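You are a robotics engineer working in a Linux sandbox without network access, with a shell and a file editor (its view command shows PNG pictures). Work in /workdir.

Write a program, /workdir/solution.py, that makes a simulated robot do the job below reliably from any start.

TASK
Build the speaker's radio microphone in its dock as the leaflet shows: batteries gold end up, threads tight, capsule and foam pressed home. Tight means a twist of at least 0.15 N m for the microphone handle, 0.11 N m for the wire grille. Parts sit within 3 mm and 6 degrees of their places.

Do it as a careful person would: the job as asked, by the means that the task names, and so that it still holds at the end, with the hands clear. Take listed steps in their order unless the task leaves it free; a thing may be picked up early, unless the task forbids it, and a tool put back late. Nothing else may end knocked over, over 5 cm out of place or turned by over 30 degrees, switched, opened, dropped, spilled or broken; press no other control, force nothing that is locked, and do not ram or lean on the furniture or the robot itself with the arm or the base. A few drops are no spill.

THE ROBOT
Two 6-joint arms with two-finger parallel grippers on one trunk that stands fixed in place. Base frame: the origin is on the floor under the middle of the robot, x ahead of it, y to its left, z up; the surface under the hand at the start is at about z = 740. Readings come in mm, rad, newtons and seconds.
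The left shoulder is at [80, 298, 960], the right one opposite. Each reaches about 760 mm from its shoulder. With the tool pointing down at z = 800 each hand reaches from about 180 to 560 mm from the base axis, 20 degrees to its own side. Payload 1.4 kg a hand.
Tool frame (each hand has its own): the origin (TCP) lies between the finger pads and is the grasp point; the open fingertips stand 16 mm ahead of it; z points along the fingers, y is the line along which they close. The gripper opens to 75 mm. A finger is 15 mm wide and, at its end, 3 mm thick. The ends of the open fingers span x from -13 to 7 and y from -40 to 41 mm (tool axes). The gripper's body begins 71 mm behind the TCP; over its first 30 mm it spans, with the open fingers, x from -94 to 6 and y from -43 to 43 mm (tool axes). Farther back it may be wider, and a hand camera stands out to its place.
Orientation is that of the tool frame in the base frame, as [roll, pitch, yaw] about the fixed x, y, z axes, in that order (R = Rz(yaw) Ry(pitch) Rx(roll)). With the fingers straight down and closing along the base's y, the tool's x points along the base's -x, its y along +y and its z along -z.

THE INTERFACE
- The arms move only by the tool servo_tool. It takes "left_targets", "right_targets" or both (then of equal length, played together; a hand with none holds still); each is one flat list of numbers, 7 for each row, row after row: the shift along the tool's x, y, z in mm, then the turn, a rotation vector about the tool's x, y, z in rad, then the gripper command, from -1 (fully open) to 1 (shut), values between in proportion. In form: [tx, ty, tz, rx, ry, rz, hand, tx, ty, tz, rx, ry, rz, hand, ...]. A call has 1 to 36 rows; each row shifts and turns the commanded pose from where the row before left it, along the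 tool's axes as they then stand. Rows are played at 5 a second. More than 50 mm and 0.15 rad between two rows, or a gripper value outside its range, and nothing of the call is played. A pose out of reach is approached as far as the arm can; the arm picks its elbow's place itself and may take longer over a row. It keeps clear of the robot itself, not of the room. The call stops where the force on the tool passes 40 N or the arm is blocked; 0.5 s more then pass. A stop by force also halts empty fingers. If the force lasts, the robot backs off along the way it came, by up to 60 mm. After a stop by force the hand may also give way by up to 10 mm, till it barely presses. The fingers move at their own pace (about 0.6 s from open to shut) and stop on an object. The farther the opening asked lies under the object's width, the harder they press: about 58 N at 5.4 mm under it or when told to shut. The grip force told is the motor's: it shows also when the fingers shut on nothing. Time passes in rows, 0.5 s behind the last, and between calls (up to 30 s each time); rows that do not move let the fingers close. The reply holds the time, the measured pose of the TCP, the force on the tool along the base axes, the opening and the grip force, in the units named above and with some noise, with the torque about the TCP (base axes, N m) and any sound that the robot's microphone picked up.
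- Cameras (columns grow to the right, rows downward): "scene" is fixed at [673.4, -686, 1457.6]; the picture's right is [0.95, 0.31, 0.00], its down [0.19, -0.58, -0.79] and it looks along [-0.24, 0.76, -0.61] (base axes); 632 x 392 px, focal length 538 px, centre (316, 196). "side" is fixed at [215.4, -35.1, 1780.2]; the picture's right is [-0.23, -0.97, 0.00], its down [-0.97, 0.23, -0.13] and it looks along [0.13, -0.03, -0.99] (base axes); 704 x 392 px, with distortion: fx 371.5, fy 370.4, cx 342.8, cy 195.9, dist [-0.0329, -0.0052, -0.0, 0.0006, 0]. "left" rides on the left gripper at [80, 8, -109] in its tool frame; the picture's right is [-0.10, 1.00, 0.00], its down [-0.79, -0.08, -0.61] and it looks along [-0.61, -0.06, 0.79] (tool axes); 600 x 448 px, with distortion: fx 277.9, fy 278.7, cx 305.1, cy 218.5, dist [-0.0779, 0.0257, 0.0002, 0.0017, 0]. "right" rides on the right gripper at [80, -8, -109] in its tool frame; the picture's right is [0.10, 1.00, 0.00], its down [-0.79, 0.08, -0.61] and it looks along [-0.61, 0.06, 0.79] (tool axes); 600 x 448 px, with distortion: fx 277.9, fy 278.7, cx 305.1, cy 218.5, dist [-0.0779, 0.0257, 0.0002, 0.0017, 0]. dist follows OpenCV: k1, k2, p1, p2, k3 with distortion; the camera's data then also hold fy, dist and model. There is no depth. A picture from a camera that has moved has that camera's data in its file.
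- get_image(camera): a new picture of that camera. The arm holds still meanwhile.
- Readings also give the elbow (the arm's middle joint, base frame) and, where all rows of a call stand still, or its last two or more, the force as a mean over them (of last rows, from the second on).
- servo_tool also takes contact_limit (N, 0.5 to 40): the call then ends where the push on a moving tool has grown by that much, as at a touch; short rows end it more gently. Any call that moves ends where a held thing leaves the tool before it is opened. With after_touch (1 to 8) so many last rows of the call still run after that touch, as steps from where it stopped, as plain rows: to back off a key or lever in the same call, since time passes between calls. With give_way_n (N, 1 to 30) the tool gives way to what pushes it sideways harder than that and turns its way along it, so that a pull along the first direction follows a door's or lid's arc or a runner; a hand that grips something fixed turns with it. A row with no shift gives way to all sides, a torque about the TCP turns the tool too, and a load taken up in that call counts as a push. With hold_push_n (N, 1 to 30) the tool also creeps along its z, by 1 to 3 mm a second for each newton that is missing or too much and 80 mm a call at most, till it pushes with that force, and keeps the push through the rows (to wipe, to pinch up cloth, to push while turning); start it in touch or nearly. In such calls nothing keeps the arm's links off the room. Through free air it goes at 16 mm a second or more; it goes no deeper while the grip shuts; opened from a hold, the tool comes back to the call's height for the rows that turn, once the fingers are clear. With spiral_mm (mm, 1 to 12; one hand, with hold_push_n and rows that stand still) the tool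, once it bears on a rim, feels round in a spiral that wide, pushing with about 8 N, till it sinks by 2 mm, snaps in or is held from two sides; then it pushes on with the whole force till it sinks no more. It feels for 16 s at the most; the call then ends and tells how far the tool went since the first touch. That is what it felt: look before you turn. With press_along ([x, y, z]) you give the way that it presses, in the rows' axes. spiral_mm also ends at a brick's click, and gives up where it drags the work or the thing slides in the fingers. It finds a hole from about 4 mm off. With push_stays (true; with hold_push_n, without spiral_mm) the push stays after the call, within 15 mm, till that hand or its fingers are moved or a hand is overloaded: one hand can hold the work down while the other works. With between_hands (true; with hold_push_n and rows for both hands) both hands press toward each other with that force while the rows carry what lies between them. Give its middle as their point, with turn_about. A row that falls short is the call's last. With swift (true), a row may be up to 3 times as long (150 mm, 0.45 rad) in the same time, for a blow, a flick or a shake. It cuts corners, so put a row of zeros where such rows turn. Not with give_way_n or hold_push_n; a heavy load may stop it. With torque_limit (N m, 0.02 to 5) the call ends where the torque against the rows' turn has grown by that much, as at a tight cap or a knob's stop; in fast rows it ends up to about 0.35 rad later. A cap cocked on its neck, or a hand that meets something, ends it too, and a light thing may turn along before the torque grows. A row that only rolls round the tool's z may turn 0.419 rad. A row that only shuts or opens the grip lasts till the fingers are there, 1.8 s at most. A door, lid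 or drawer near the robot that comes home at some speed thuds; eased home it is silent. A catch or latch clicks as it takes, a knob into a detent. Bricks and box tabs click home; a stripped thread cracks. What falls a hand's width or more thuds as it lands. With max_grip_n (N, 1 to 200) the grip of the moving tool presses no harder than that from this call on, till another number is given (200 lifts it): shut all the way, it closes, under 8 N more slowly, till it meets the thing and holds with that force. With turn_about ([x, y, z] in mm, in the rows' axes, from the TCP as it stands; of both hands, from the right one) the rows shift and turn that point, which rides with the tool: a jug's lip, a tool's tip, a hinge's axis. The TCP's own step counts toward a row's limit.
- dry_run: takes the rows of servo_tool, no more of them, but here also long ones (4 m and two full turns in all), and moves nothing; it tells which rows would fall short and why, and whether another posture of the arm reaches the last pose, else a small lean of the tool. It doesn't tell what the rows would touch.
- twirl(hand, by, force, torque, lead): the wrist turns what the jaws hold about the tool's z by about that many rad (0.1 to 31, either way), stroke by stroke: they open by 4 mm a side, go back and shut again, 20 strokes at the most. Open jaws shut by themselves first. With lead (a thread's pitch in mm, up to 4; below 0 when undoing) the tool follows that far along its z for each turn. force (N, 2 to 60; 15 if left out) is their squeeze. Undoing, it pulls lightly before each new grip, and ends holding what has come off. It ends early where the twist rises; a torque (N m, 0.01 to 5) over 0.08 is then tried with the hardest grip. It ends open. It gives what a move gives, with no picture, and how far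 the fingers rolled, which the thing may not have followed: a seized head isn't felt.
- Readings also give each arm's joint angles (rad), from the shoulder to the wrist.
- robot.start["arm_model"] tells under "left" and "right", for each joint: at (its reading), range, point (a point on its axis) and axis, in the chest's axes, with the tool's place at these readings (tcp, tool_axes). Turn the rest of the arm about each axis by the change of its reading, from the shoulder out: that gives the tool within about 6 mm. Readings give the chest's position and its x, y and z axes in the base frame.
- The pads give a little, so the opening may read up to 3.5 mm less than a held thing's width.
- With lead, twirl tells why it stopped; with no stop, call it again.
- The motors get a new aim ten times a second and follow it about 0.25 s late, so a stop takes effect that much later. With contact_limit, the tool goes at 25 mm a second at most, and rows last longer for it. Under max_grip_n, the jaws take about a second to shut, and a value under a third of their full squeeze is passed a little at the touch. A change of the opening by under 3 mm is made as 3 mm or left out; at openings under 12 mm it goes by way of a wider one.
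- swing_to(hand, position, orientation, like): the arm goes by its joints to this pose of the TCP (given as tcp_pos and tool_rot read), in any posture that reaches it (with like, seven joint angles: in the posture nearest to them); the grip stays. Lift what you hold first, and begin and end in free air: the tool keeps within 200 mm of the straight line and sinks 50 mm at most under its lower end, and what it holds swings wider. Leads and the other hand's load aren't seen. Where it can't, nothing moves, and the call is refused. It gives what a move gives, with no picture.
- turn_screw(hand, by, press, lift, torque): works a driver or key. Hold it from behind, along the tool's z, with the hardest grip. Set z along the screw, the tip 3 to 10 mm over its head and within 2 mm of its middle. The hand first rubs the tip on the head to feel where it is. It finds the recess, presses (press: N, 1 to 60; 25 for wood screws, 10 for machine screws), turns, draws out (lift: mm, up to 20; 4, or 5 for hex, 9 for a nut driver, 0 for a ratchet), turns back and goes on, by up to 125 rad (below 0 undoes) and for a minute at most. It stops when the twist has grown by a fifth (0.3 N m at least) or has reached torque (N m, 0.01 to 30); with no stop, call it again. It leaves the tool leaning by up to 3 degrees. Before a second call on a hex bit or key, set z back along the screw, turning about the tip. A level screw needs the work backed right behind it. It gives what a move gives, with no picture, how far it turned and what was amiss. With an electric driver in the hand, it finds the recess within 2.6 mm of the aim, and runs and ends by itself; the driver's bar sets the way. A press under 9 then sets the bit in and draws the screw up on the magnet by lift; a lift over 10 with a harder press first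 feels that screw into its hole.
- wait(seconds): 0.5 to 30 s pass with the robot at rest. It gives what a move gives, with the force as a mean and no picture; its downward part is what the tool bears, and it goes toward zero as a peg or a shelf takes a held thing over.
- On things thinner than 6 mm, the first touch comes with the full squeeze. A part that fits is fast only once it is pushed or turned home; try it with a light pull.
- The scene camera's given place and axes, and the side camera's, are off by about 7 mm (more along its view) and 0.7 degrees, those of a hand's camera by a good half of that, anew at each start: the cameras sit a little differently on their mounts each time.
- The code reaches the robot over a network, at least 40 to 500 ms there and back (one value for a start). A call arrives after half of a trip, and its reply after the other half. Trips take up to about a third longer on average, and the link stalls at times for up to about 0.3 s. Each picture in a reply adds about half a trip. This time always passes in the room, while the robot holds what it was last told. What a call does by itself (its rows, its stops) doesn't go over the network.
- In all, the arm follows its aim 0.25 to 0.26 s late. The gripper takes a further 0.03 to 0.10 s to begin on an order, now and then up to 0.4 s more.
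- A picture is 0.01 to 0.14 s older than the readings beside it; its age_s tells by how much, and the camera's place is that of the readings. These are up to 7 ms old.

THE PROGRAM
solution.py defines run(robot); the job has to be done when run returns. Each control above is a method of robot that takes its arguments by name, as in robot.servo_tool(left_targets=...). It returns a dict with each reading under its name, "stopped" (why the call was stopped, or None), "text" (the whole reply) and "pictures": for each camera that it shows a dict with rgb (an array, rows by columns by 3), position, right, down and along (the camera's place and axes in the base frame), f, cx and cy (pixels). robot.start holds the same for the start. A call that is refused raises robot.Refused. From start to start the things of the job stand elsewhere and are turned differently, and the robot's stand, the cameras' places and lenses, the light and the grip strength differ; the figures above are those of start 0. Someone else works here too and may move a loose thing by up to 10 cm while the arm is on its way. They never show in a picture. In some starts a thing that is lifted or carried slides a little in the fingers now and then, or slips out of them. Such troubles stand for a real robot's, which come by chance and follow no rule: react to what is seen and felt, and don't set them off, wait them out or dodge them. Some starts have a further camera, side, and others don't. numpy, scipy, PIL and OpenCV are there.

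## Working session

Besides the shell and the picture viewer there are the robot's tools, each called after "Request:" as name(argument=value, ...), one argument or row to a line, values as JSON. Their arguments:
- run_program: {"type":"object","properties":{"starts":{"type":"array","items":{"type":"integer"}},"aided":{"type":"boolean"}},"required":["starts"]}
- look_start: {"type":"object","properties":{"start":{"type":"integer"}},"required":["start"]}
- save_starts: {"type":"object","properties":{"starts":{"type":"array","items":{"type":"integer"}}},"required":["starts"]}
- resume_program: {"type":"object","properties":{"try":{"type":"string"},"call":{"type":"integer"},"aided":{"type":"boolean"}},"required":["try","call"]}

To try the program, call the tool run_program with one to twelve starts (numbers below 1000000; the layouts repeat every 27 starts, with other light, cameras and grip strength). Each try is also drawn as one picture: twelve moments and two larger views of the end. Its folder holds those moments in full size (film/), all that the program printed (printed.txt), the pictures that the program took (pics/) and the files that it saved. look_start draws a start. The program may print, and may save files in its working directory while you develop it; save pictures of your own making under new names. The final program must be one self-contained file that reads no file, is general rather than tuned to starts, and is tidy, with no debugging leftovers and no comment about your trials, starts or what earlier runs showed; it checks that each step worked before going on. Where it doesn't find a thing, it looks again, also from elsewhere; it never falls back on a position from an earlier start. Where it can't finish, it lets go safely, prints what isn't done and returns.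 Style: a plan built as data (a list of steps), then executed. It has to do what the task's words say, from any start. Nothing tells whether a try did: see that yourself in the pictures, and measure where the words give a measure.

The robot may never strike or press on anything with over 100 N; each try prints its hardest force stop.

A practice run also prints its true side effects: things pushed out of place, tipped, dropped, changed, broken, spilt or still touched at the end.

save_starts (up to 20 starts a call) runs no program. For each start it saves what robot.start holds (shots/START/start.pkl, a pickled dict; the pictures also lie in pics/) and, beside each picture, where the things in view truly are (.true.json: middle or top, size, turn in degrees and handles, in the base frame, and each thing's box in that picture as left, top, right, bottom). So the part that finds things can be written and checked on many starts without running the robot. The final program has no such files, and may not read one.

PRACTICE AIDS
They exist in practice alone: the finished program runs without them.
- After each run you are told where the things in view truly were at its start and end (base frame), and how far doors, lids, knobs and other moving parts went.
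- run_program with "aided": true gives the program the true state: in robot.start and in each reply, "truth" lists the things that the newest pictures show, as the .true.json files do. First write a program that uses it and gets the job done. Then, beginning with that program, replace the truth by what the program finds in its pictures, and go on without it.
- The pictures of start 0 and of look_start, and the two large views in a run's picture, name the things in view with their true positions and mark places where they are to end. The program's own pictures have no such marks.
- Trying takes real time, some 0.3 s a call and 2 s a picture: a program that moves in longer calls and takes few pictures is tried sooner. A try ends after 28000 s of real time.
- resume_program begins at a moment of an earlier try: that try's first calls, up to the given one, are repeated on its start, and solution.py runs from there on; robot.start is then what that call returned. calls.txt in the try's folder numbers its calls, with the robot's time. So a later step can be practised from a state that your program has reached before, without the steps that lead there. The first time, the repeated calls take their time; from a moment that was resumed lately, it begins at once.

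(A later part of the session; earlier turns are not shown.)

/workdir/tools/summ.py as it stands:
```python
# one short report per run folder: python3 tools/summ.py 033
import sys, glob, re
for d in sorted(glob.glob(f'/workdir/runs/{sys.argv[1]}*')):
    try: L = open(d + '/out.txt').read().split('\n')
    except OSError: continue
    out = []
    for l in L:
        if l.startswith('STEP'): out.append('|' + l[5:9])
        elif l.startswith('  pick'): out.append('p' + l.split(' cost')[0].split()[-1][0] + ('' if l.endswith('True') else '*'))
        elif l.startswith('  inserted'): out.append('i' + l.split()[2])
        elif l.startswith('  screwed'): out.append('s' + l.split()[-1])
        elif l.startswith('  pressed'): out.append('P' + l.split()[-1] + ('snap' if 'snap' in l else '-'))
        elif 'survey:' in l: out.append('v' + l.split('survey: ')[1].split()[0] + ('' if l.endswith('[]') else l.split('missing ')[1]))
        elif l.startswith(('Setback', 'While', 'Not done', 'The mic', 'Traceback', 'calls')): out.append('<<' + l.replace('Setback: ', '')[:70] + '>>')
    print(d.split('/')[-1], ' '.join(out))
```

Request:
run_program(
  starts=[121,122,123,124,125,126,127,128],
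  aided=true,
)

```text
start 121: the program ran to its end; ended at 762 s after 402 calls; force stops 0; side effects: none; picture: runs/052_start121/film.png
truly, at the start (base frame, mm): microphone dock middle [436.0, 36.0, 755.0], turned -4.0 degrees; battery barrel middle [544.0, 294.0, 778.0], turned 21.0 degrees; slim battery middle [421.0, -84.0, 765.0], turned 83.0 degrees; slim battery middle [459.0, 160.0, 765.0], turned -98.0 degrees; six-sided ring middle [519.0, 165.0, 744.0], turned 103.0 degrees; channel ring middle [569.0, 72.0, 744.0], turned -25.0 degrees; microphone handle middle [289.0, 28.0, 760.0], turned 134.0 degrees; microphone capsule middle [419.0, -183.0, 751.0], turned 4.0 degrees; wire grille middle [359.0, -166.0, 766.0], turned 0.0 degrees; foam windscreen middle [557.0, -78.0, 763.0], turned -92.0 degrees; pizza box left front ear middle [265.0, 524.0, 741.0], turned to -0.0 degrees (shut 90.0, open 0.0); capsule holder middle [348.0, -72.0, 748.0], turned -90.0 degrees; pizza box inner wall middle [376.0, 468.0, 741.0], turned to 0.0 degrees (shut 90.0, open 0.0); pizza box wall top middle [376.0, 496.0, 741.0], turned to -0.0 degrees (shut 90.0, open 0.0); pizza box front wall middle [376.0, 524.0, 741.0], turned to -0.0 degrees (shut 90.0, open 0.0); pizza box left side middle [265.0, 641.0, 741.0], turned to 0.0 degrees (shut 90.0, open 0.0)
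truly, at the end (base frame, mm): microphone dock middle [370.0, 378.0, 755.0], turned 88.0 degrees; battery barrel middle [370.0, 378.0, 788.0], turned 88.0 degrees; slim battery middle [370.0, 386.0, 813.0], turned 90.0 degrees; slim battery middle [369.0, 370.0, 813.0], turned -12.0 degrees; six-sided ring middle [370.0, 377.0, 897.0], turned 10.0 degrees; channel ring middle [370.0, 377.0, 906.0], turned -30.0 degrees; microphone handle middle [370.0, 378.0, 867.0], turned -150.0 degrees; microphone capsule middle [370.0, 378.0, 927.0], turned 90.0 degrees; wire grille middle [370.0, 378.0, 937.0], turned -156.0 degrees; foam windscreen middle [370.0, 378.0, 948.0], turned -30.0 degrees; folded blue t-shirt middle [339.0, -437.0, 769.0], turned -89.0 degrees; pizza box left front ear middle [265.0, 524.0, 741.0], turned to -0.0 degrees (shut 90.0, open 0.0); folded blue t-shirt middle [335.0, -435.0, 749.0], turned -91.0 degrees; pizza box left side middle [265.0, 641.0, 741.0], turned to 0.0 degrees (shut 90.0, open 0.0); pizza box wall top middle [376.0, 496.0, 741.0], turned to -0.0 degrees (shut 90.0, open 0.0); pizza box inner wall middle [376.0, 468.0, 741.0], turned to 0.0 degrees (shut 90.0, open 0.0)
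truly, parts that move: pizza box left front ear turns from 90 (shut) to 0 (open) degrees: -0 at the start, -0 to -0 on the way, -0 at the end; pizza box inner wall turns from 90 (shut) to 0 (open) degrees: 0 at the start, 0 to 0 on the way, 0 at the end; pizza box wall top turns from 90 (shut) to 0 (open) degrees: -0 at the start, -0 to -0 on the way, -0 at the end; pizza box front wall turns from 90 (shut) to 0 (open) degrees: -0 at the start, -0 to -0 on the way, -0 at the end; pizza box left side turns from 90 (shut) to 0 (open) degrees: 0 at the start, 0 to 0 on the way, 0 at the end; pizza box right front ear turns from 90 (shut) to 0 (open) degrees: -0 at the start, -0 to -0 on the way, -0 at the end
Setback: the six-sided ring is not where it should be.
The microphone is built.

start 122: the program ran to its end; ended at 850 s after 458 calls; force stops 0; side effects: none; picture: runs/052_start122/film.png
truly, at the start (base frame, mm): microphone dock middle [428.0, 79.0, 755.0], turned -97.0 degrees; battery barrel middle [263.0, 299.0, 778.0], turned -68.0 degrees; slim battery middle [328.0, 88.0, 765.0], turned 150.0 degrees; slim battery middle [520.0, 209.0, 765.0], turned 127.0 degrees; six-sided ring middle [568.0, 48.0, 744.0], turned 33.0 degrees; channel ring middle [444.0, 208.0, 744.0], turned 21.0 degrees; microphone handle middle [253.0, 205.0, 760.0], turned -56.0 degrees; microphone capsule middle [253.0, 78.0, 751.0], turned 48.0 degrees; wire grille middle [538.0, -42.0, 766.0], turned 152.0 degrees; foam windscreen middle [364.0, -127.0, 763.0], turned 67.0 degrees; cell holder middle [348.0, 263.0, 753.0], turned -90.0 degrees; capsule holder middle [348.0, -22.0, 748.0], turned -90.0 degrees; folded blue t-shirt middle [340.0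, -387.0, 769.0], turned -89.0 degrees; folded blue t-shirt middle [335.0, -385.0, 749.0], turned -91.0 degrees; pizza box inner wall middle [376.0, 518.0, 741.0], turned to 0.0 degrees (shut 90.0, open 0.0); pizza box wall top middle [376.0, 546.0, 741.0], turned to -0.0 degrees (shut 90.0, open 0.0)
truly, at the end (base frame, mm): microphone dock middle [298.0, 399.0, 755.0], turned -139.0 degrees; battery barrel middle [298.0, 399.0, 788.0], turned -138.0 degrees; slim battery middle [304.0, 404.0, 813.0], turned -108.0 degrees; slim battery middle [292.0, 394.0, 813.0], turned -146.0 degrees; six-sided ring middle [298.0, 399.0, 897.0], turned -4.0 degrees; channel ring middle [298.0, 399.0, 906.0], turned -11.0 degrees; microphone handle middle [298.0, 399.0, 867.0], turned -116.0 degrees; microphone capsule middle [298.0, 399.0, 927.0], turned -126.0 degrees; wire grille middle [298.0, 399.0, 937.0], turned -143.0 degrees; foam windscreen middle [298.0, 399.0, 948.0], turned 143.0 degrees; folded blue t-shirt middle [340.0, -387.0, 769.0], turned -89.0 degrees; pizza box left front ear middle [264.0, 574.0, 741.0], turned to -0.0 degrees (shut 90.0, open 0.0); folded blue t-shirt middle [335.0, -385.0, 749.0], turned -91.0 degrees; pizza box inner wall middle [376.0, 518.0, 741.0], turned to 0.0 degrees (shut 90.0, open 0.0); pizza box wall top middle [376.0, 546.0, 741.0], turned to -0.0 degrees (shut 90.0, open 0.0); pizza box front wall middle [376.0, 575.0, 741.0], turned to -0.0 degrees (shut 90.0, open 0.0)
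truly, parts that move: pizza box inner wall turns from 90 (shut) to 0 (open) degrees: 0 at the start, 0 to 0 on the way, 0 at the end; pizza box wall top turns from 90 (shut) to 0 (open) degrees: -0 at the start, -0 to -0 on the way, -0 at the end; pizza box left front ear turns from 90 (shut) to 0 (open) degrees: -0 at the start, -0 to -0 on the way, -0 at the end; pizza box front wall turns from 90 (shut) to 0 (open) degrees: -0 at the start, -0 to -0 on the way, -0 at the end; pizza box left side turns from 90 (shut) to 0 (open) degrees: 0 at the start, 0 to 0 on the way, 0 at the end; pizza box right front ear turns from 90 (shut) to 0 (open) degrees: -0 at the start, -0 to -0 on the way, -0 at the end
Setback: the dock is not where it should be.
The microphone is built.

start 123: the program ran to its end; ended at 784 s after 430 calls; force stops 0; side effects: none; picture: runs/052_start123/film.png
truly, at the start (base frame, mm): microphone dock middle [512.0, 185.0, 755.0], turned -1.0 degrees; battery barrel middle [412.0, 172.0, 778.0], turned -118.0 degrees; slim battery middle [290.0, 81.0, 765.0], turned -83.0 degrees; slim battery middle [518.0, -125.0, 765.0], turned 143.0 degrees; six-sided ring middle [570.0, 314.0, 744.0], turned 82.0 degrees; channel ring middle [397.0, 79.0, 744.0], turned -73.0 degrees; microphone handle middle [307.0, 142.0, 760.0], turned -180.0 degrees; microphone capsule middle [474.0, 53.0, 751.0], turned 159.0 degrees; wire grille middle [361.0, -106.0, 766.0], turned 119.0 degrees; foam windscreen middle [256.0, 16.0, 763.0], turned 58.0 degrees; cell holder middle [348.0, 263.0, 753.0], turned -90.0 degrees; capsule holder middle [348.0, -22.0, 748.0], turned -90.0 degrees; pizza box inner wall middle [376.0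, 518.0, 741.0], turned to 0.0 degrees (shut 90.0, open 0.0); pizza box wall top middle [376.0, 546.0, 741.0], turned to -0.0 degrees (shut 90.0, open 0.0); pizza box front wall middle [376.0, 574.0, 741.0], turned to -0.0 degrees (shut 90.0, open 0.0); pizza box left front ear middle [265.0, 574.0, 741.0], turned to -0.0 degrees (shut 90.0, open 0.0)
truly, at the end (base frame, mm): microphone dock middle [326.0, 408.0, 755.0], turned 103.0 degrees; battery barrel middle [326.0, 408.0, 788.0], turned -78.0 degrees; slim battery middle [325.0, 416.0, 813.0], turned -45.0 degrees; slim battery middle [328.0, 400.0, 813.0], turned 147.0 degrees; six-sided ring middle [326.0, 407.0, 897.0], turned -68.0 degrees; channel ring middle [326.0, 408.0, 906.0], turned -49.0 degrees; microphone handle middle [326.0, 408.0, 867.0], turned -149.0 degrees; microphone capsule middle [326.0, 408.0, 927.0], turned 77.0 degrees; wire grille middle [326.0, 408.0, 937.0], turned 108.0 degrees; foam windscreen middle [326.0, 408.0, 948.0], turned 154.0 degrees; pizza box left front ear middle [265.0, 574.0, 741.0], turned to -0.0 degrees (shut 90.0, open 0.0); folded blue t-shirt middle [339.0, -387.0, 769.0], turned -89.0 degrees; folded blue t-shirt middle [335.0, -385.0, 749.0], turned -91.0 degrees; pizza box inner wall middle [376.0, 518.0, 741.0], turned to 0.0 degrees (shut 90.0, open 0.0); pizza box wall top middle [376.0, 546.0, 741.0], turned to -0.0 degrees (shut 90.0, open 0.0); pizza box front wall middle [376.0, 574.0, 741.0], turned to -0.0 degrees (shut 90.0, open 0.0)
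truly, parts that move: pizza box inner wall turns from 90 (shut) to 0 (open) degrees: 0 at the start, 0 to 0 on the way, 0 at the end; pizza box wall top turns from 90 (shut) to 0 (open) degrees: -0 at the start, -0 to -0 on the way, -0 at the end; pizza box front wall turns from 90 (shut) to 0 (open) degrees: -0 at the start, -0 to -0 on the way, -0 at the end; pizza box left front ear turns from 90 (shut) to 0 (open) degrees: -0 at the start, -0 to -0 on the way, -0 at the end; pizza box left side turns from 90 (shut) to 0 (open) degrees: 0 at the start, 0 to 0 on the way, 0 at the end; pizza box right front ear turns from 90 (shut) to 0 (open) degrees: -0 at the start, -0 to -0 on the way, -0 at the end
Setback: the left arm was stopped: stopped in row 11 (left hand): the held thing left the tool; the commanded pose is now the measured one.
The microphone is built.

start 124: the program ran to its end; ended at 1042 s after 509 calls; force stops 0; side effects: none; picture: runs/052_start124/film.png
truly, at the start (base frame, mm): microphone dock middle [402.0, -94.0, 755.0], turned -11.0 degrees; battery barrel middle [198.0, -29.0, 778.0], turned -150.0 degrees; slim battery middle [522.0, -6.0, 765.0], turned -92.0 degrees; slim battery middle [232.0, 73.0, 765.0], turned 179.0 degrees; six-sided ring middle [446.0, 54.0, 744.0], turned 48.0 degrees; channel ring middle [412.0, -331.0, 744.0], turned 156.0 degrees; microphone handle middle [440.0, 183.0, 760.0], turned -128.0 degrees; microphone capsule middle [501.0, -88.0, 751.0], turned -113.0 degrees; wire grille middle [266.0, -120.0, 766.0], turned -41.0 degrees; foam windscreen middle [495.0, -253.0, 763.0], turned 103.0 degrees; cell holder middle [298.0, 63.0, 753.0], turned -90.0 degrees; pizza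 box inner wall middle [326.0, 318.0, 741.0], turned to 0.0 degrees (shut 90.0, open 0.0); capsule holder middle [298.0, -222.0, 748.0], turned -90.0 degrees; pizza box wall top middle [326.0, 346.0, 741.0], turned to -0.0 degrees (shut 90.0, open 0.0); pizza box front wall middle [326.0, 374.0, 741.0], turned to -0.0 degrees (shut 90.0, open 0.0); pizza box left front ear middle [215.0, 374.0, 741.0], turned to -0.0 degrees (shut 90.0, open 0.0)
truly, at the end (base frame, mm): microphone dock middle [389.0, -231.0, 755.0], turned -89.0 degrees; battery barrel middle [389.0, -232.0, 788.0], turned -91.0 degrees; slim battery middle [388.0, -239.0, 813.0], turned 104.0 degrees; slim battery middle [389.0, -223.0, 813.0], turned 113.0 degrees; six-sided ring middle [389.0, -232.0, 897.0], turned 32.0 degrees; channel ring middle [389.0, -232.0, 906.0], turned -175.0 degrees; microphone handle middle [389.0, -232.0, 867.0], turned 104.0 degrees; microphone capsule middle [389.0, -232.0, 927.0], turned 135.0 degrees; wire grille middle [389.0, -232.0, 937.0], turned 111.0 degrees; foam windscreen middle [389.0, -232.0, 948.0], turned 106.0 degrees; folded blue t-shirt middle [289.0, -587.0, 769.0], turned -89.0 degrees; pizza box left side middle [215.0, 491.0, 741.0], turned to 0.0 degrees (shut 90.0, open 0.0); folded blue t-shirt middle [285.0, -585.0, 749.0], turned -91.0 degrees; pizza box middle [326.0, 491.0, 741.0], turned 0.0 degrees; pizza box left front ear middle [215.0, 374.0, 741.0], turned to -0.0 degrees (shut 90.0, open 0.0); pizza box left back ear middle [215.0, 607.0, 741.0], turned to 0.0 degrees (shut 90.0, open 0.0)
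truly, parts that move: pizza box inner wall turns from 90 (shut) to 0 (open) degrees: 0 at the start, 0 to 0 on the way, 0 at the end; pizza box wall top turns from 90 (shut) to 0 (open) degrees: -0 at the start, -0 to -0 on the way, -0 at the end; pizza box front wall turns from 90 (shut) to 0 (open) degrees: -0 at the start, -0 to -0 on the way, -0 at the end; pizza box left front ear turns from 90 (shut) to 0 (open) degrees: -0 at the start, -0 to -0 on the way, -0 at the end; pizza box right front ear turns from 90 (shut) to 0 (open) degrees: -0 at the start, -0 to -0 on the way, -0 at the end; pizza box left side turns from 90 (shut) to 0 (open) degrees: 0 at the start, 0 to 0 on the way, 0 at the end; pizza box left back ear turns from 90 (shut) to 0 (open) degrees: 0 at the start, 0 to 0 on the way, 0 at the end; pizza box right side turns from 90 (shut) to 0 (open) degrees: 0 at the start, 0 to 0 on the way, 0 at the end
Setback: the barrel is not where it should be.
Setback: a fingertip reaches too far into the ring.
The microphone is built.

start 125: the program ran to its end; ended at 698 s after 387 calls; force stops 0; side effects: none; picture: runs/052_start125/film.png
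truly, at the start (base frame, mm): microphone dock middle [431.0, 7.0, 755.0], turned -120.0 degrees; battery barrel middle [390.0, 184.0, 778.0], turned 163.0 degrees; slim battery middle [394.0, 295.0, 765.0], turned -128.0 degrees; slim battery middle [252.0, 0.0, 765.0], turned 10.0 degrees; six-sided ring middle [530.0, -154.0, 744.0], turned 179.0 degrees; channel ring middle [311.0, -303.0, 744.0], turned 78.0 degrees; microphone handle middle [254.0, -71.0, 760.0], turned 7.0 degrees; microphone capsule middle [420.0, -277.0, 751.0], turned 145.0 degrees; wire grille middle [370.0, -150.0, 766.0], turned 10.0 degrees; foam windscreen middle [506.0, -254.0, 763.0], turned 58.0 degrees; folded blue t-shirt middle [289.0, -537.0, 769.0], turned -89.0 degrees; cell holder middle [298.0, 113.0, 753.0], turned -90.0 degrees; folded blue t-shirt middle [285.0, -535.0, 749.0], turned -91.0 degrees; pizza box inner wall middle [326.0, 368.0, 741.0], turned to 0.0 degrees (shut 90.0, open 0.0); pizza box wall top middle [326.0, 396.0, 741.0], turned to -0.0 degrees (shut 90.0, open 0.0); pizza box front wall middle [326.0, 424.0, 741.0], turned to -0.0 degrees (shut 90.0, open 0.0)
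truly, at the end (base frame, mm): microphone dock middle [393.0, -51.0, 755.0], turned -75.0 degrees; battery barrel middle [393.0, -51.0, 788.0], turned 104.0 degrees; slim battery middle [394.0, -59.0, 813.0], turned 154.0 degrees; slim battery middle [391.0, -43.0, 813.0], turned -60.0 degrees; six-sided ring middle [393.0, -51.0, 897.0], turned -138.0 degrees; channel ring middle [393.0, -51.0, 906.0], turned -46.0 degrees; microphone handle middle [393.0, -51.0, 867.0], turned 34.0 degrees; microphone capsule middle [393.0, -51.0, 927.0], turned 163.0 degrees; wire grille middle [393.0, -51.0, 937.0], turned -139.0 degrees; foam windscreen middle [393.0, -51.0, 948.0], turned 87.0 degrees; folded blue t-shirt middle [289.0, -537.0, 769.0], turned -89.0 degrees; folded blue t-shirt middle [285.0, -535.0, 749.0], turned -91.0 degrees; pizza box left side middle [215.0, 541.0, 741.0], turned to 0.0 degrees (shut 90.0, open 0.0); pizza box left front ear middle [215.0, 424.0, 741.0], turned to -0.0 degrees (shut 90.0, open 0.0); pizza box middle [326.0, 541.0, 741.0], turned 0.0 degrees; pizza box front wall middle [326.0, 424.0, 741.0], turned to -0.0 degrees (shut 90.0, open 0.0)
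truly, parts that move: pizza box inner wall turns from 90 (shut) to 0 (open) degrees: 0 at the start, 0 to 0 on the way, 0 at the end; pizza box wall top turns from 90 (shut) to 0 (open) degrees: -0 at the start, -0 to -0 on the way, -0 at the end; pizza box front wall turns from 90 (shut) to 0 (open) degrees: -0 at the start, -0 to -0 on the way, -0 at the end; pizza box left front ear turns from 90 (shut) to 0 (open) degrees: -0 at the start, -0 to -0 on the way, -0 at the end; pizza box right front ear turns from 90 (shut) to 0 (open) degrees: -0 at the start, -0 to -0 on the way, -0 at the end; pizza box left side turns from 90 (shut) to 0 (open) degrees: 0 at the start, 0 to 0 on the way, 0 at the end
The microphone is built.

start 126: the program ran to its end; ended at 818 s after 416 calls; force stops 0; side effects: none; picture: runs/052_start126/film.png
truly, at the start (base frame, mm): microphone dock middle [423.0, -42.0, 755.0], turned -104.0 degrees; battery barrel middle [474.0, 227.0, 778.0], turned -46.0 degrees; slim battery middle [376.0, 194.0, 765.0], turned 176.0 degrees; slim battery middle [332.0, 195.0, 765.0], turned 125.0 degrees; six-sided ring middle [418.0, 116.0, 744.0], turned -5.0 degrees; channel ring middle [381.0, -188.0, 744.0], turned -143.0 degrees; microphone handle middle [211.0, 166.0, 760.0], turned 14.0 degrees; microphone capsule middle [406.0, -269.0, 751.0], turned 71.0 degrees; wire grille middle [255.0, -59.0, 766.0], turned 8.0 degrees; foam windscreen middle [318.0, -277.0, 763.0], turned 139.0 degrees; cell holder middle [298.0, 113.0, 753.0], turned -90.0 degrees; capsule holder middle [298.0, -172.0, 748.0], turned -90.0 degrees; pizza box inner wall middle [326.0, 368.0, 741.0], turned to 0.0 degrees (shut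 90.0, open 0.0); pizza box wall top middle [326.0, 396.0, 741.0], turned to -0.0 degrees (shut 90.0, open 0.0); pizza box front wall middle [326.0, 424.0, 741.0], turned to -0.0 degrees (shut 90.0, open 0.0); pizza box left front ear middle [215.0, 424.0, 741.0], turned to -0.0 degrees (shut 90.0, open 0.0)
truly, at the end (base frame, mm): microphone dock middle [391.0, 277.0, 755.0], turned -169.0 degrees; battery barrel middle [391.0, 277.0, 788.0], turned -169.0 degrees; slim battery middle [383.0, 276.0, 813.0], turned -102.0 degrees; six-sided ring middle [391.0, 277.0, 897.0], turned -30.0 degrees; channel ring middle [391.0, 277.0, 906.0], turned -50.0 degrees; microphone handle middle [391.0, 277.0, 867.0], turned -148.0 degrees; microphone capsule middle [391.0, 277.0, 927.0], turned -123.0 degrees; wire grille middle [391.0, 277.0, 937.0], turned 157.0 degrees; foam windscreen middle [391.0, 277.0, 948.0], turned -171.0 degrees; folded blue t-shirt middle [289.0, -537.0, 769.0], turned -89.0 degrees; folded blue t-shirt middle [285.0, -535.0, 749.0], turned -91.0 degrees; pizza box left side middle [215.0, 541.0, 741.0], turned to 0.0 degrees (shut 90.0, open 0.0); pizza box middle [326.0, 541.0, 741.0], turned 0.0 degrees; pizza box front wall middle [326.0, 424.0, 741.0], turned to -0.0 degrees (shut 90.0, open 0.0); pizza box wall top middle [326.0, 396.0, 741.0], turned to -0.0 degrees (shut 90.0, open 0.0); pizza box inner wall middle [326.0, 368.0, 741.0], turned to 0.0 degrees (shut 90.0, open 0.0)
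truly, parts that move: pizza box inner wall turns from 90 (shut) to 0 (open) degrees: 0 at the start, 0 to 0 on the way, 0 at the end; pizza box wall top turns from 90 (shut) to 0 (open) degrees: -0 at the start, -0 to -0 on the way, -0 at the end; pizza box front wall turns from 90 (shut) to 0 (open) degrees: -0 at the start, -0 to -0 on the way, -0 at the end; pizza box left front ear turns from 90 (shut) to 0 (open) degrees: -0 at the start, -0 to -0 on the way, -0 at the end; pizza box right front ear turns from 90 (shut) to 0 (open) degrees: -0 at the start, -0 to -0 on the way, -0 at the end; pizza box left side turns from 90 (shut) to 0 (open) degrees: 0 at the start, 0 to 0 on the way, 0 at the end
Setback: the grille is not where it should be.
The microphone is built.

start 127: the program ran to its end; ended at 957 s after 476 calls; force stops 0; side effects: none; picture: runs/052_start127/film.png
truly, at the start (base frame, mm): microphone dock middle [529.0, -2.0, 755.0], turned -2.0 degrees; battery barrel middle [380.0, -10.0, 778.0], turned 95.0 degrees; slim battery middle [505.0, 248.0, 765.0], turned -31.0 degrees; slim battery middle [628.0, 52.0, 765.0], turned 107.0 degrees; six-sided ring middle [319.0, 235.0, 744.0], turned 111.0 degrees; channel ring middle [562.0, -253.0, 744.0], turned 9.0 degrees; microphone handle middle [529.0, 120.0, 760.0], turned -114.0 degrees; microphone capsule middle [436.0, -14.0, 751.0], turned -121.0 degrees; wire grille middle [645.0, -41.0, 766.0], turned 80.0 degrees; foam windscreen middle [320.0, -134.0, 763.0], turned 68.0 degrees; folded blue t-shirt middle [389.0, -487.0, 769.0], turned -89.0 degrees; folded blue t-shirt middle [385.0, -485.0, 749.0], turned -91.0 degrees; cell holder middle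 [398.0, 163.0, 753.0], turned -90.0 degrees; capsule holder middle [398.0, -122.0, 748.0], turned -90.0 degrees; pizza box inner wall middle [426.0, 418.0, 741.0], turned to 0.0 degrees (shut 90.0, open 0.0); pizza box left front ear middle [315.0, 474.0, 741.0], turned to -0.0 degrees (shut 90.0, open 0.0)
truly, at the end (base frame, mm): microphone dock middle [384.0, 322.0, 755.0], turned -90.0 degrees; battery barrel middle [385.0, 322.0, 788.0], turned 88.0 degrees; slim battery middle [384.0, 314.0, 813.0], turned 44.0 degrees; slim battery middle [385.0, 330.0, 813.0], turned -172.0 degrees; six-sided ring middle [384.0, 323.0, 897.0], turned -136.0 degrees; channel ring middle [385.0, 322.0, 906.0], turned 126.0 degrees; microphone handle middle [385.0, 322.0, 867.0], turned -123.0 degrees; microphone capsule middle [385.0, 322.0, 927.0], turned 117.0 degrees; wire grille middle [385.0, 322.0, 937.0], turned -145.0 degrees; foam windscreen middle [385.0, 322.0, 948.0], turned 115.0 degrees; pizza box left front ear middle [315.0, 474.0, 741.0], turned to -0.0 degrees (shut 90.0, open 0.0); folded blue t-shirt middle [389.0, -487.0, 769.0], turned -89.0 degrees; folded blue t-shirt middle [385.0, -485.0, 749.0], turned -91.0 degrees; pizza box left side middle [315.0, 591.0, 741.0], turned to 0.0 degrees (shut 90.0, open 0.0); pizza box front wall middle [426.0, 474.0, 741.0], turned to -0.0 degrees (shut 90.0, open 0.0); pizza box wall top middle [426.0, 446.0, 741.0], turned to -0.0 degrees (shut 90.0, open 0.0)
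truly, parts that move: pizza box inner wall turns from 90 (shut) to 0 (open) degrees: 0 at the start, 0 to 0 on the way, 0 at the end; pizza box left front ear turns from 90 (shut) to 0 (open) degrees: -0 at the start, -0 to -0 on the way, -0 at the end; pizza box wall top turns from 90 (shut) to 0 (open) degrees: -0 at the start, -0 to -0 on the way, -0 at the end; pizza box front wall turns from 90 (shut) to 0 (open) degrees: -0 at the start, -0 to -0 on the way, -0 at the end; pizza box right front ear turns from 90 (shut) to 0 (open) degrees: -0 at the start, -0 to -0 on the way, -0 at the end; pizza box left side turns from 90 (shut) to 0 (open) degrees: 0 at the start, 0 to 0 on the way, 0 at the end
The microphone is built.

start 128: the program ran to its end; ended at 624 s after 384 calls; force stops 0; side effects: none; picture: runs/052_start128/film.png
truly, at the start (base frame, mm): microphone dock middle [435.0, -2.0, 755.0], turned 96.0 degrees; battery barrel middle [197.0, 308.0, 778.0], turned -24.0 degrees; slim battery middle [316.0, 57.0, 765.0], turned 98.0 degrees; slim battery middle [240.0, -33.0, 765.0], turned -139.0 degrees; six-sided ring middle [216.0, 35.0, 744.0], turned 139.0 degrees; channel ring middle [524.0, 161.0, 744.0], turned 85.0 degrees; microphone handle middle [434.0, 156.0, 760.0], turned -60.0 degrees; microphone capsule middle [392.0, -133.0, 751.0], turned -175.0 degrees; wire grille middle [475.0, -122.0, 766.0], turned 94.0 degrees; foam windscreen middle [272.0, -206.0, 763.0], turned -4.0 degrees; capsule holder middle [298.0, -122.0, 748.0], turned -90.0 degrees; cell holder middle [298.0, 163.0, 753.0], turned -90.0 degrees; pizza box inner wall middle [326.0, 418.0, 741.0], turned to 0.0 degrees (shut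 90.0, open 0.0); pizza box wall top middle [326.0, 446.0, 741.0], turned to -0.0 degrees (shut 90.0, open 0.0); folded blue t-shirt middle [289.0, -487.0, 769.0], turned -89.0 degrees; folded blue t-shirt middle [285.0, -485.0, 749.0], turned -91.0 degrees
truly, at the end (base frame, mm): microphone dock middle [314.0, -33.0, 755.0], turned 14.0 degrees; battery barrel middle [314.0, -33.0, 788.0], turned 12.0 degrees; slim battery middle [321.0, -32.0, 813.0], turned 83.0 degrees; slim battery middle [306.0, -34.0, 813.0], turned -148.0 degrees; six-sided ring middle [314.0, -34.0, 897.0], turned 147.0 degrees; channel ring middle [314.0, -34.0, 906.0], turned 22.0 degrees; microphone handle middle [314.0, -33.0, 867.0], turned -167.0 degrees; microphone capsule middle [314.0, -33.0, 927.0], turned -91.0 degrees; wire grille middle [314.0, -33.0, 937.0], turned 31.0 degrees; foam windscreen middle [314.0, -33.0, 948.0], turned 15.0 degrees; folded blue t-shirt middle [289.0, -487.0, 769.0], turned -89.0 degrees; folded blue t-shirt middle [285.0, -485.0, 749.0], turned -91.0 degrees; pizza box left front ear middle [215.0, 474.0, 741.0], turned to -0.0 degrees (shut 90.0, open 0.0); pizza box left side middle [215.0, 591.0, 741.0], turned to 0.0 degrees (shut 90.0, open 0.0); pizza box front wall middle [326.0, 474.0, 741.0], turned to -0.0 degrees (shut 90.0, open 0.0); pizza box wall top middle [326.0, 446.0, 741.0], turned to -0.0 degrees (shut 90.0, open 0.0)
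truly, parts that move: pizza box inner wall turns from 90 (shut) to 0 (open) degrees: 0 at the start, 0 to 0 on the way, 0 at the end; pizza box wall top turns from 90 (shut) to 0 (open) degrees: -0 at the start, -0 to -0 on the way, -0 at the end; pizza box front wall turns from 90 (shut) to 0 (open) degrees: -0 at the start, -0 to -0 on the way, -0 at the end; pizza box right front ear turns from 90 (shut) to 0 (open) degrees: -0 at the start, -0 to -0 on the way, -0 at the end; pizza box left front ear turns from 90 (shut) to 0 (open) degrees: -0 at the start, -0 to -0 on the way, -0 at the end; pizza box left side turns from 90 (shut) to 0 (open) degrees: 0 at the start, 0 to 0 on the way, 0 at the end
The microphone is built.
```

```bash
cd /workdir; python3 tools/summ.py 052 | cut -c1-600
```

```text
052_start121 v14 |dock pl |barr pl i8 |batt pl i7 |batt pl i13 |hand pl i10 s12.7 |six- pl <<the six-sided ring is not where it should be.>> v3 |six- pl i4 |chan pl i10 |caps pl i6 P20snap |gril pl i10 s12.7 |foam pl i13 P17snap <<The microphone is built.>> <<calls 403 cpu 155>>
052_start122 v14 |dock pl <<the dock is not where it should be.>> v3 |dock pl |barr pl i7 |batt pl i6 |batt pl i14 |hand pl i9 s12.7 |six- pl* pl i17 |chan pl i7 |caps pl* pl i11 P23snap |gril pl i16 s12.7 |foam pl i47 P17- <<The microphone is built.>> <<calls 459 cpu 164>>
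052_start123 v14 |dock pl |barr pl i6 |batt pr* pl i4 |batt pl i5 |hand pl i6 s12.7 |six- pl <<the left arm was stopped: stopped in row 11 (left hand): the held thin>> v3 |six- pl i6 |chan pl i8 |caps pr* pl i7 P18snap |gril pl i7 s12.6 |foam pl i43 P15- <<The microphone is built.>> <<calls 431 cpu 152>>
052_start124 v14 |dock pr |barr pr <<the barrel is not where it should be.>> v17 |barr pr <<the barrel is not where it should be.>> v17 |barr pr i7 |batt pr i4 |batt pr i8 |hand pl i6 s12.9 |six- pr <<a fingertip reaches too far into the ring.>> v3 |six- pr i7 |chan pr i6 |caps pl i5 P26snap |gril pr i7 s12.6 |foam pr i9 P14snap <<The microphone is built.>> <<calls 510 cpu 364>>
052_start125 v14 |dock pr |barr pl i9 |batt pl i7 |batt pl i9 |hand pl* pl i8 s12.9 |six- pr i5 |chan pr i7 |caps pr i6 P27snap |gril pr i9 s12.7 |foam pr i12 P15snap <<The microphone is built.>> <<calls 388 cpu 162>>
052_start126 v14 |dock pl |barr pl i6 |batt pl i4 |batt pl i6 |hand pl* pl i17 s12.9 |six- pl i3 |chan pl i6 |caps pr i12 P22snap |gril pl <<the grille is not where it should be.>> v3 |gril pl i13 s12.7 |foam pl i17 P17snap <<The microphone is built.>> <<calls 417 cpu 169>>
052_start127 v14 |dock pl |barr pl i6 |batt pl i4 |batt pl* pl i4 |hand pl i19 s12.7 |six- pl i32 |chan pr* pl i7 |caps pl i13 P20snap |gril pr* pl i7 s12.7 |foam pl i12 P14snap <<The microphone is built.>> <<calls 477 cpu 144>>
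052_start128 v14 |dock pl |barr pl i6 |batt pr i6 |batt pl i6 |hand pl i8 s12.8 |six- pl* pl i4 |chan pl i10 |caps pr i14 P18snap |gril pr i8 s12.6 |foam pr i14 P16snap <<The microphone is built.>> <<calls 385 cpu 148>>
```

```bash
cd /workdir; for s in 122 123; do grep -v checkpoint runs/052_start$s/out.txt | cut -c1-170 | sed -n '/STEP foam/,$p' | tail -16; done; grep -v checkpoint runs/052_start124/out.txt | cut -c1-170 | sed -n '/STEP barrel/,/inserted/p'
```

```text
  [387] l w74.9 foam:0.86/162/1.0 est [ 368.1 -125.1  764.2] t0.3 y0 | [364.0, -127.0, 763.0] t0 y67.0 z[740.0, 786.0]
  [390] l w48.6 foam:0.15/132/0.8 est [ 368.2 -124.9  823. ] t0.1 y-0 | [364.0, -126.0, 807.0] t0 y67.0 z[783.0, 830.0]
  [393] l w48.6 foam:0.22/132/0.8 dock:0.70/236/0.7 est [ 300.9  403.3 1008.3] t0.7 y71 | [298.0, 400.0, 992.0] t1 y139.0 z[969.0, 1016.0]
  insert foam tip [2.  0.5 3. ] slant 7
  [398] l w58.1 foam:0.33/152/0.9 dock:0.74/245/0.7 est [300.  402.6 992.9] t0.6 y71 | [297.0, 400.0, 977.0] t1 y139.0 z[953.0, 1001.0]
  [400] l w58.1 foam:0.26/154/0.9 dock:0.73/254/0.7 est [301.3 402.1 978.2] t0.5 y71 | [298.0, 400.0, 962.0] t1 y139.0 z[938.0, 986.0]
  [412] l w57.8 foam:0.35/152/0.9 dock:0.69/258/0.7 est [301.  400.4 976.6] t1.4 y71 | [298.0, 397.0, 962.0] t1 y141.0 z[938.0, 985.0]
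  [415] l w57.8 foam:0.35/153/0.9 dock:0.70/258/0.7 est [301.4 402.2 976.4] t1.3 y71 | [298.0, 399.0, 961.0] t0 y142.0 z[938.0, 984.0]
  [427] l w57.8 foam:0.21/154/0.9 dock:0.70/253/0.7 est [302.  402.7 978.3] t0.8 y71 | [299.0, 399.0, 956.0] t0 y143.0 z[933.0, 980.0]
  [434] l w57.8 foam:0.21/153/0.9 dock:0.68/252/0.7 est [300.8 403.5 978.6] t0.4 y72 | [298.0, 400.0, 958.0] t0 y143.0 z[934.0, 981.0]
  inserted after 47 calls at [ 0.2  0.8 14.1]
  [445] l w23.6 foam:0.96/118/1.0 est [300.5 401.8 949.7] t0.6 y72 | [298.0, 399.0, 948.0] t0 y143.0 z[925.0, 971.0]
  [457] l w20.5 foam:0.96/116/1.0 est [300.9 401.8 949.1] t0.7 y72 | [298.0, 399.0, 948.0] t0 y143.0 z[925.0, 971.0]
  pressed foam heard  max force 17
The microphone is built.
calls 459 cpu 164
  [359] l w74.9 foam:0.82/120/1.0 est [253.7  17.7 764.3] t0.4 y-0 | [256.0, 16.0, 763.0] t0 y58.0 z[740.0, 786.0]
  [362] l w74.9 foam:0.80/160/1.0 est [253.7  17.8 764.3] t0.4 y-0 | [256.0, 16.0, 763.0] t0 y58.0 z[740.0, 786.0]
  [365] l w49.3 foam:0.12/127/0.8 est [253.2  16.2 821.5] t0.7 y-1 | [256.0, 14.0, 811.0] t0 y57.0 z[787.0, 834.0]
  [368] l w49.3 foam:0.22/131/0.8 dock:0.80/254/0.7 est [ 324.2  412.8 1003.9] t0.5 y99 | [327.0, 410.0, 994.0] t0 y157.0 z[971.0, 1017.0]
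  insert foam tip [-0.1  0.5  4.7] slant 0
  [371] l w58.4 foam:0.90/134/0.9 dock:0.77/258/0.7 est [320.5 408.8 985.7] t0.4 y97 | [325.0, 407.0, 982.0] t1 y156.0 z[959.0, 1006.0]
  [374] l w58.4 foam:0.93/134/0.9 dock:0.81/256/0.7 est [322.8 409.2 991.4] t0.6 y96 | [327.0, 407.0, 988.0] t1 y154.0 z[964.0, 1011.0]
  [378] l w58.4 foam:0.91/135/0.9 dock:0.78/264/0.7 est [322.2 409.3 977.1] t0.6 y96 | [327.0, 408.0, 973.0] t1 y154.0 z[950.0, 997.0]
  [391] l w58.4 foam:0.90/135/0.9 dock:0.79/262/0.7 est [323.6 409.3 977.5] t0.1 y98 | [328.0, 407.0, 974.0] t0 y156.0 z[950.0, 997.0]
  [403] l w58.4 foam:0.91/135/0.9 dock:0.80/261/0.7 est [323.1 409.8 976.1] t0.5 y98 | [328.0, 408.0, 973.0] t1 y156.0 z[949.0, 996.0]
  inserted after 43 calls at [-0.5  0.8  3.8]
  [416] l w56.7 foam:0.97/117/1.0 est [323.7 410.2 948.9] t0.6 y98 | [326.0, 408.0, 948.0] t0 y154.0 z[925.0, 971.0]
  [429] l w20.6 foam:0.97/115/1.0 est [324.1 410.4 947.9] t0.6 y97 | [326.0, 408.0, 948.0] t0 y154.0 z[925.0, 971.0]
  pressed foam heard  max force 15
The microphone is built.
calls 431 cpu 152
STEP barrel
  pick barrel right cost 1.0 opening 56 direct True
  [49] r w55.9 barrel:0.65/235/1.0 est [195.1 -29.4 778.4] t0.1 y30 | [198.0, -29.0, 778.0] t0 y-150.0 z[740.0, 817.0]
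  [55] r w55.9 barrel:0.24/307/1.0 est [195.2 -29.6 778.4] t0.1 y30 | [198.0, -29.0, 778.0] t0 y-150.0 z[740.0, 817.0]
Setback: the barrel is not where it should be.
  [56] review at [array([195.2, -29.6, 778.4])]
  [116] survey: 17 views, missing []
STEP barrel
  pick barrel right cost 6.0 opening 56 direct True
  [118] r w55.9 barrel:0.61/232/1.0 est [196.  -28.3 778.4] t0.1 y30 | [198.0, -29.0, 778.0] t0 y-150.0 z[740.0, 817.0]
  [124] r w55.9 barrel:0.25/306/1.0 est [196.  -28.3 778.3] t0.1 y30 | [198.0, -29.0, 778.0] t0 y-150.0 z[740.0, 817.0]
Setback: the barrel is not where it should be.
  [125] review at [array([196. , -28.3, 778.3])]
  [185] survey: 17 views, missing []
STEP barrel
  pick barrel right cost 8.5 opening 45 direct True
  [187] r w44.8 barrel:0.81/224/1.0 est [196.  -29.  778.4] t0.1 y30 | [198.0, -29.0, 778.0] t0 y-150.0 z[740.0, 817.0]
  [191] r w44.8 barrel:0.81/265/1.0 est [196.  -29.1 778.4] t0.1 y30 | [198.0, -29.0, 778.0] t0 y-150.0 z[740.0, 817.0]
  [194] r w35.0 barrel:0.77/262/1.0 est [195.6 -29.1 819.6] t0.7 y31 | [198.0, -29.0, 819.0] t1 y-150.0 z[781.0, 858.0]
  [196] r w35.0 barrel:0.81/260/1.0 dock:0.75/364/0.7 est [ 391.4 -227.   824. ] t1.1 y90 | [393.0, -227.0, 824.0] t1 y-90.0 z[785.0, 863.0]
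  insert barrel tip [ 0.3 -1.3 53.8] slant 15
  [200] r w35.0 barrel:0.81/260/1.0 dock:0.72/341/0.6 est [ 386.1 -231.2  812.9] t0.3 y90 | [388.0, -231.0, 813.0] t0 y-90.0 z[775.0, 852.0]
  inserted after 7 calls at [-0.7  0.3 -0.3]
```

```bash
cd /workdir && ls && wc -l src/*.py && diff -rq src src_run052; ls runs | tail -20
```

```text
pics
runs
shots
solution.py
solution_v1.py
src
src_ctx4
src_ctx5
src_ctx6
src_ctx7
src_ctx8
src_ctx9
src_run043
src_run045
src_run048
src_run049
src_run051
src_run052
start0
tools
view
    82 src/a_geo.py
    77 src/b_chain.py
   175 src/c_shapes.py
   100 src/d_picture.py
   275 src/e_belief.py
   186 src/f_arm.py
   191 src/g_cell.py
   320 src/h_finding.py
   291 src/i_planning.py
   199 src/j_handling.py
   218 src/k_mating.py
    91 src/l_job.py
  2205 total
049_start68
049_start69
049_start70
050_start54
051_start108
051_start109
051_start110
051_start112
051_start113
051_start116
051_start117
051_start120
052_start121
052_start122
052_start123
052_start124
052_start125
052_start126
052_start127
052_start128
```

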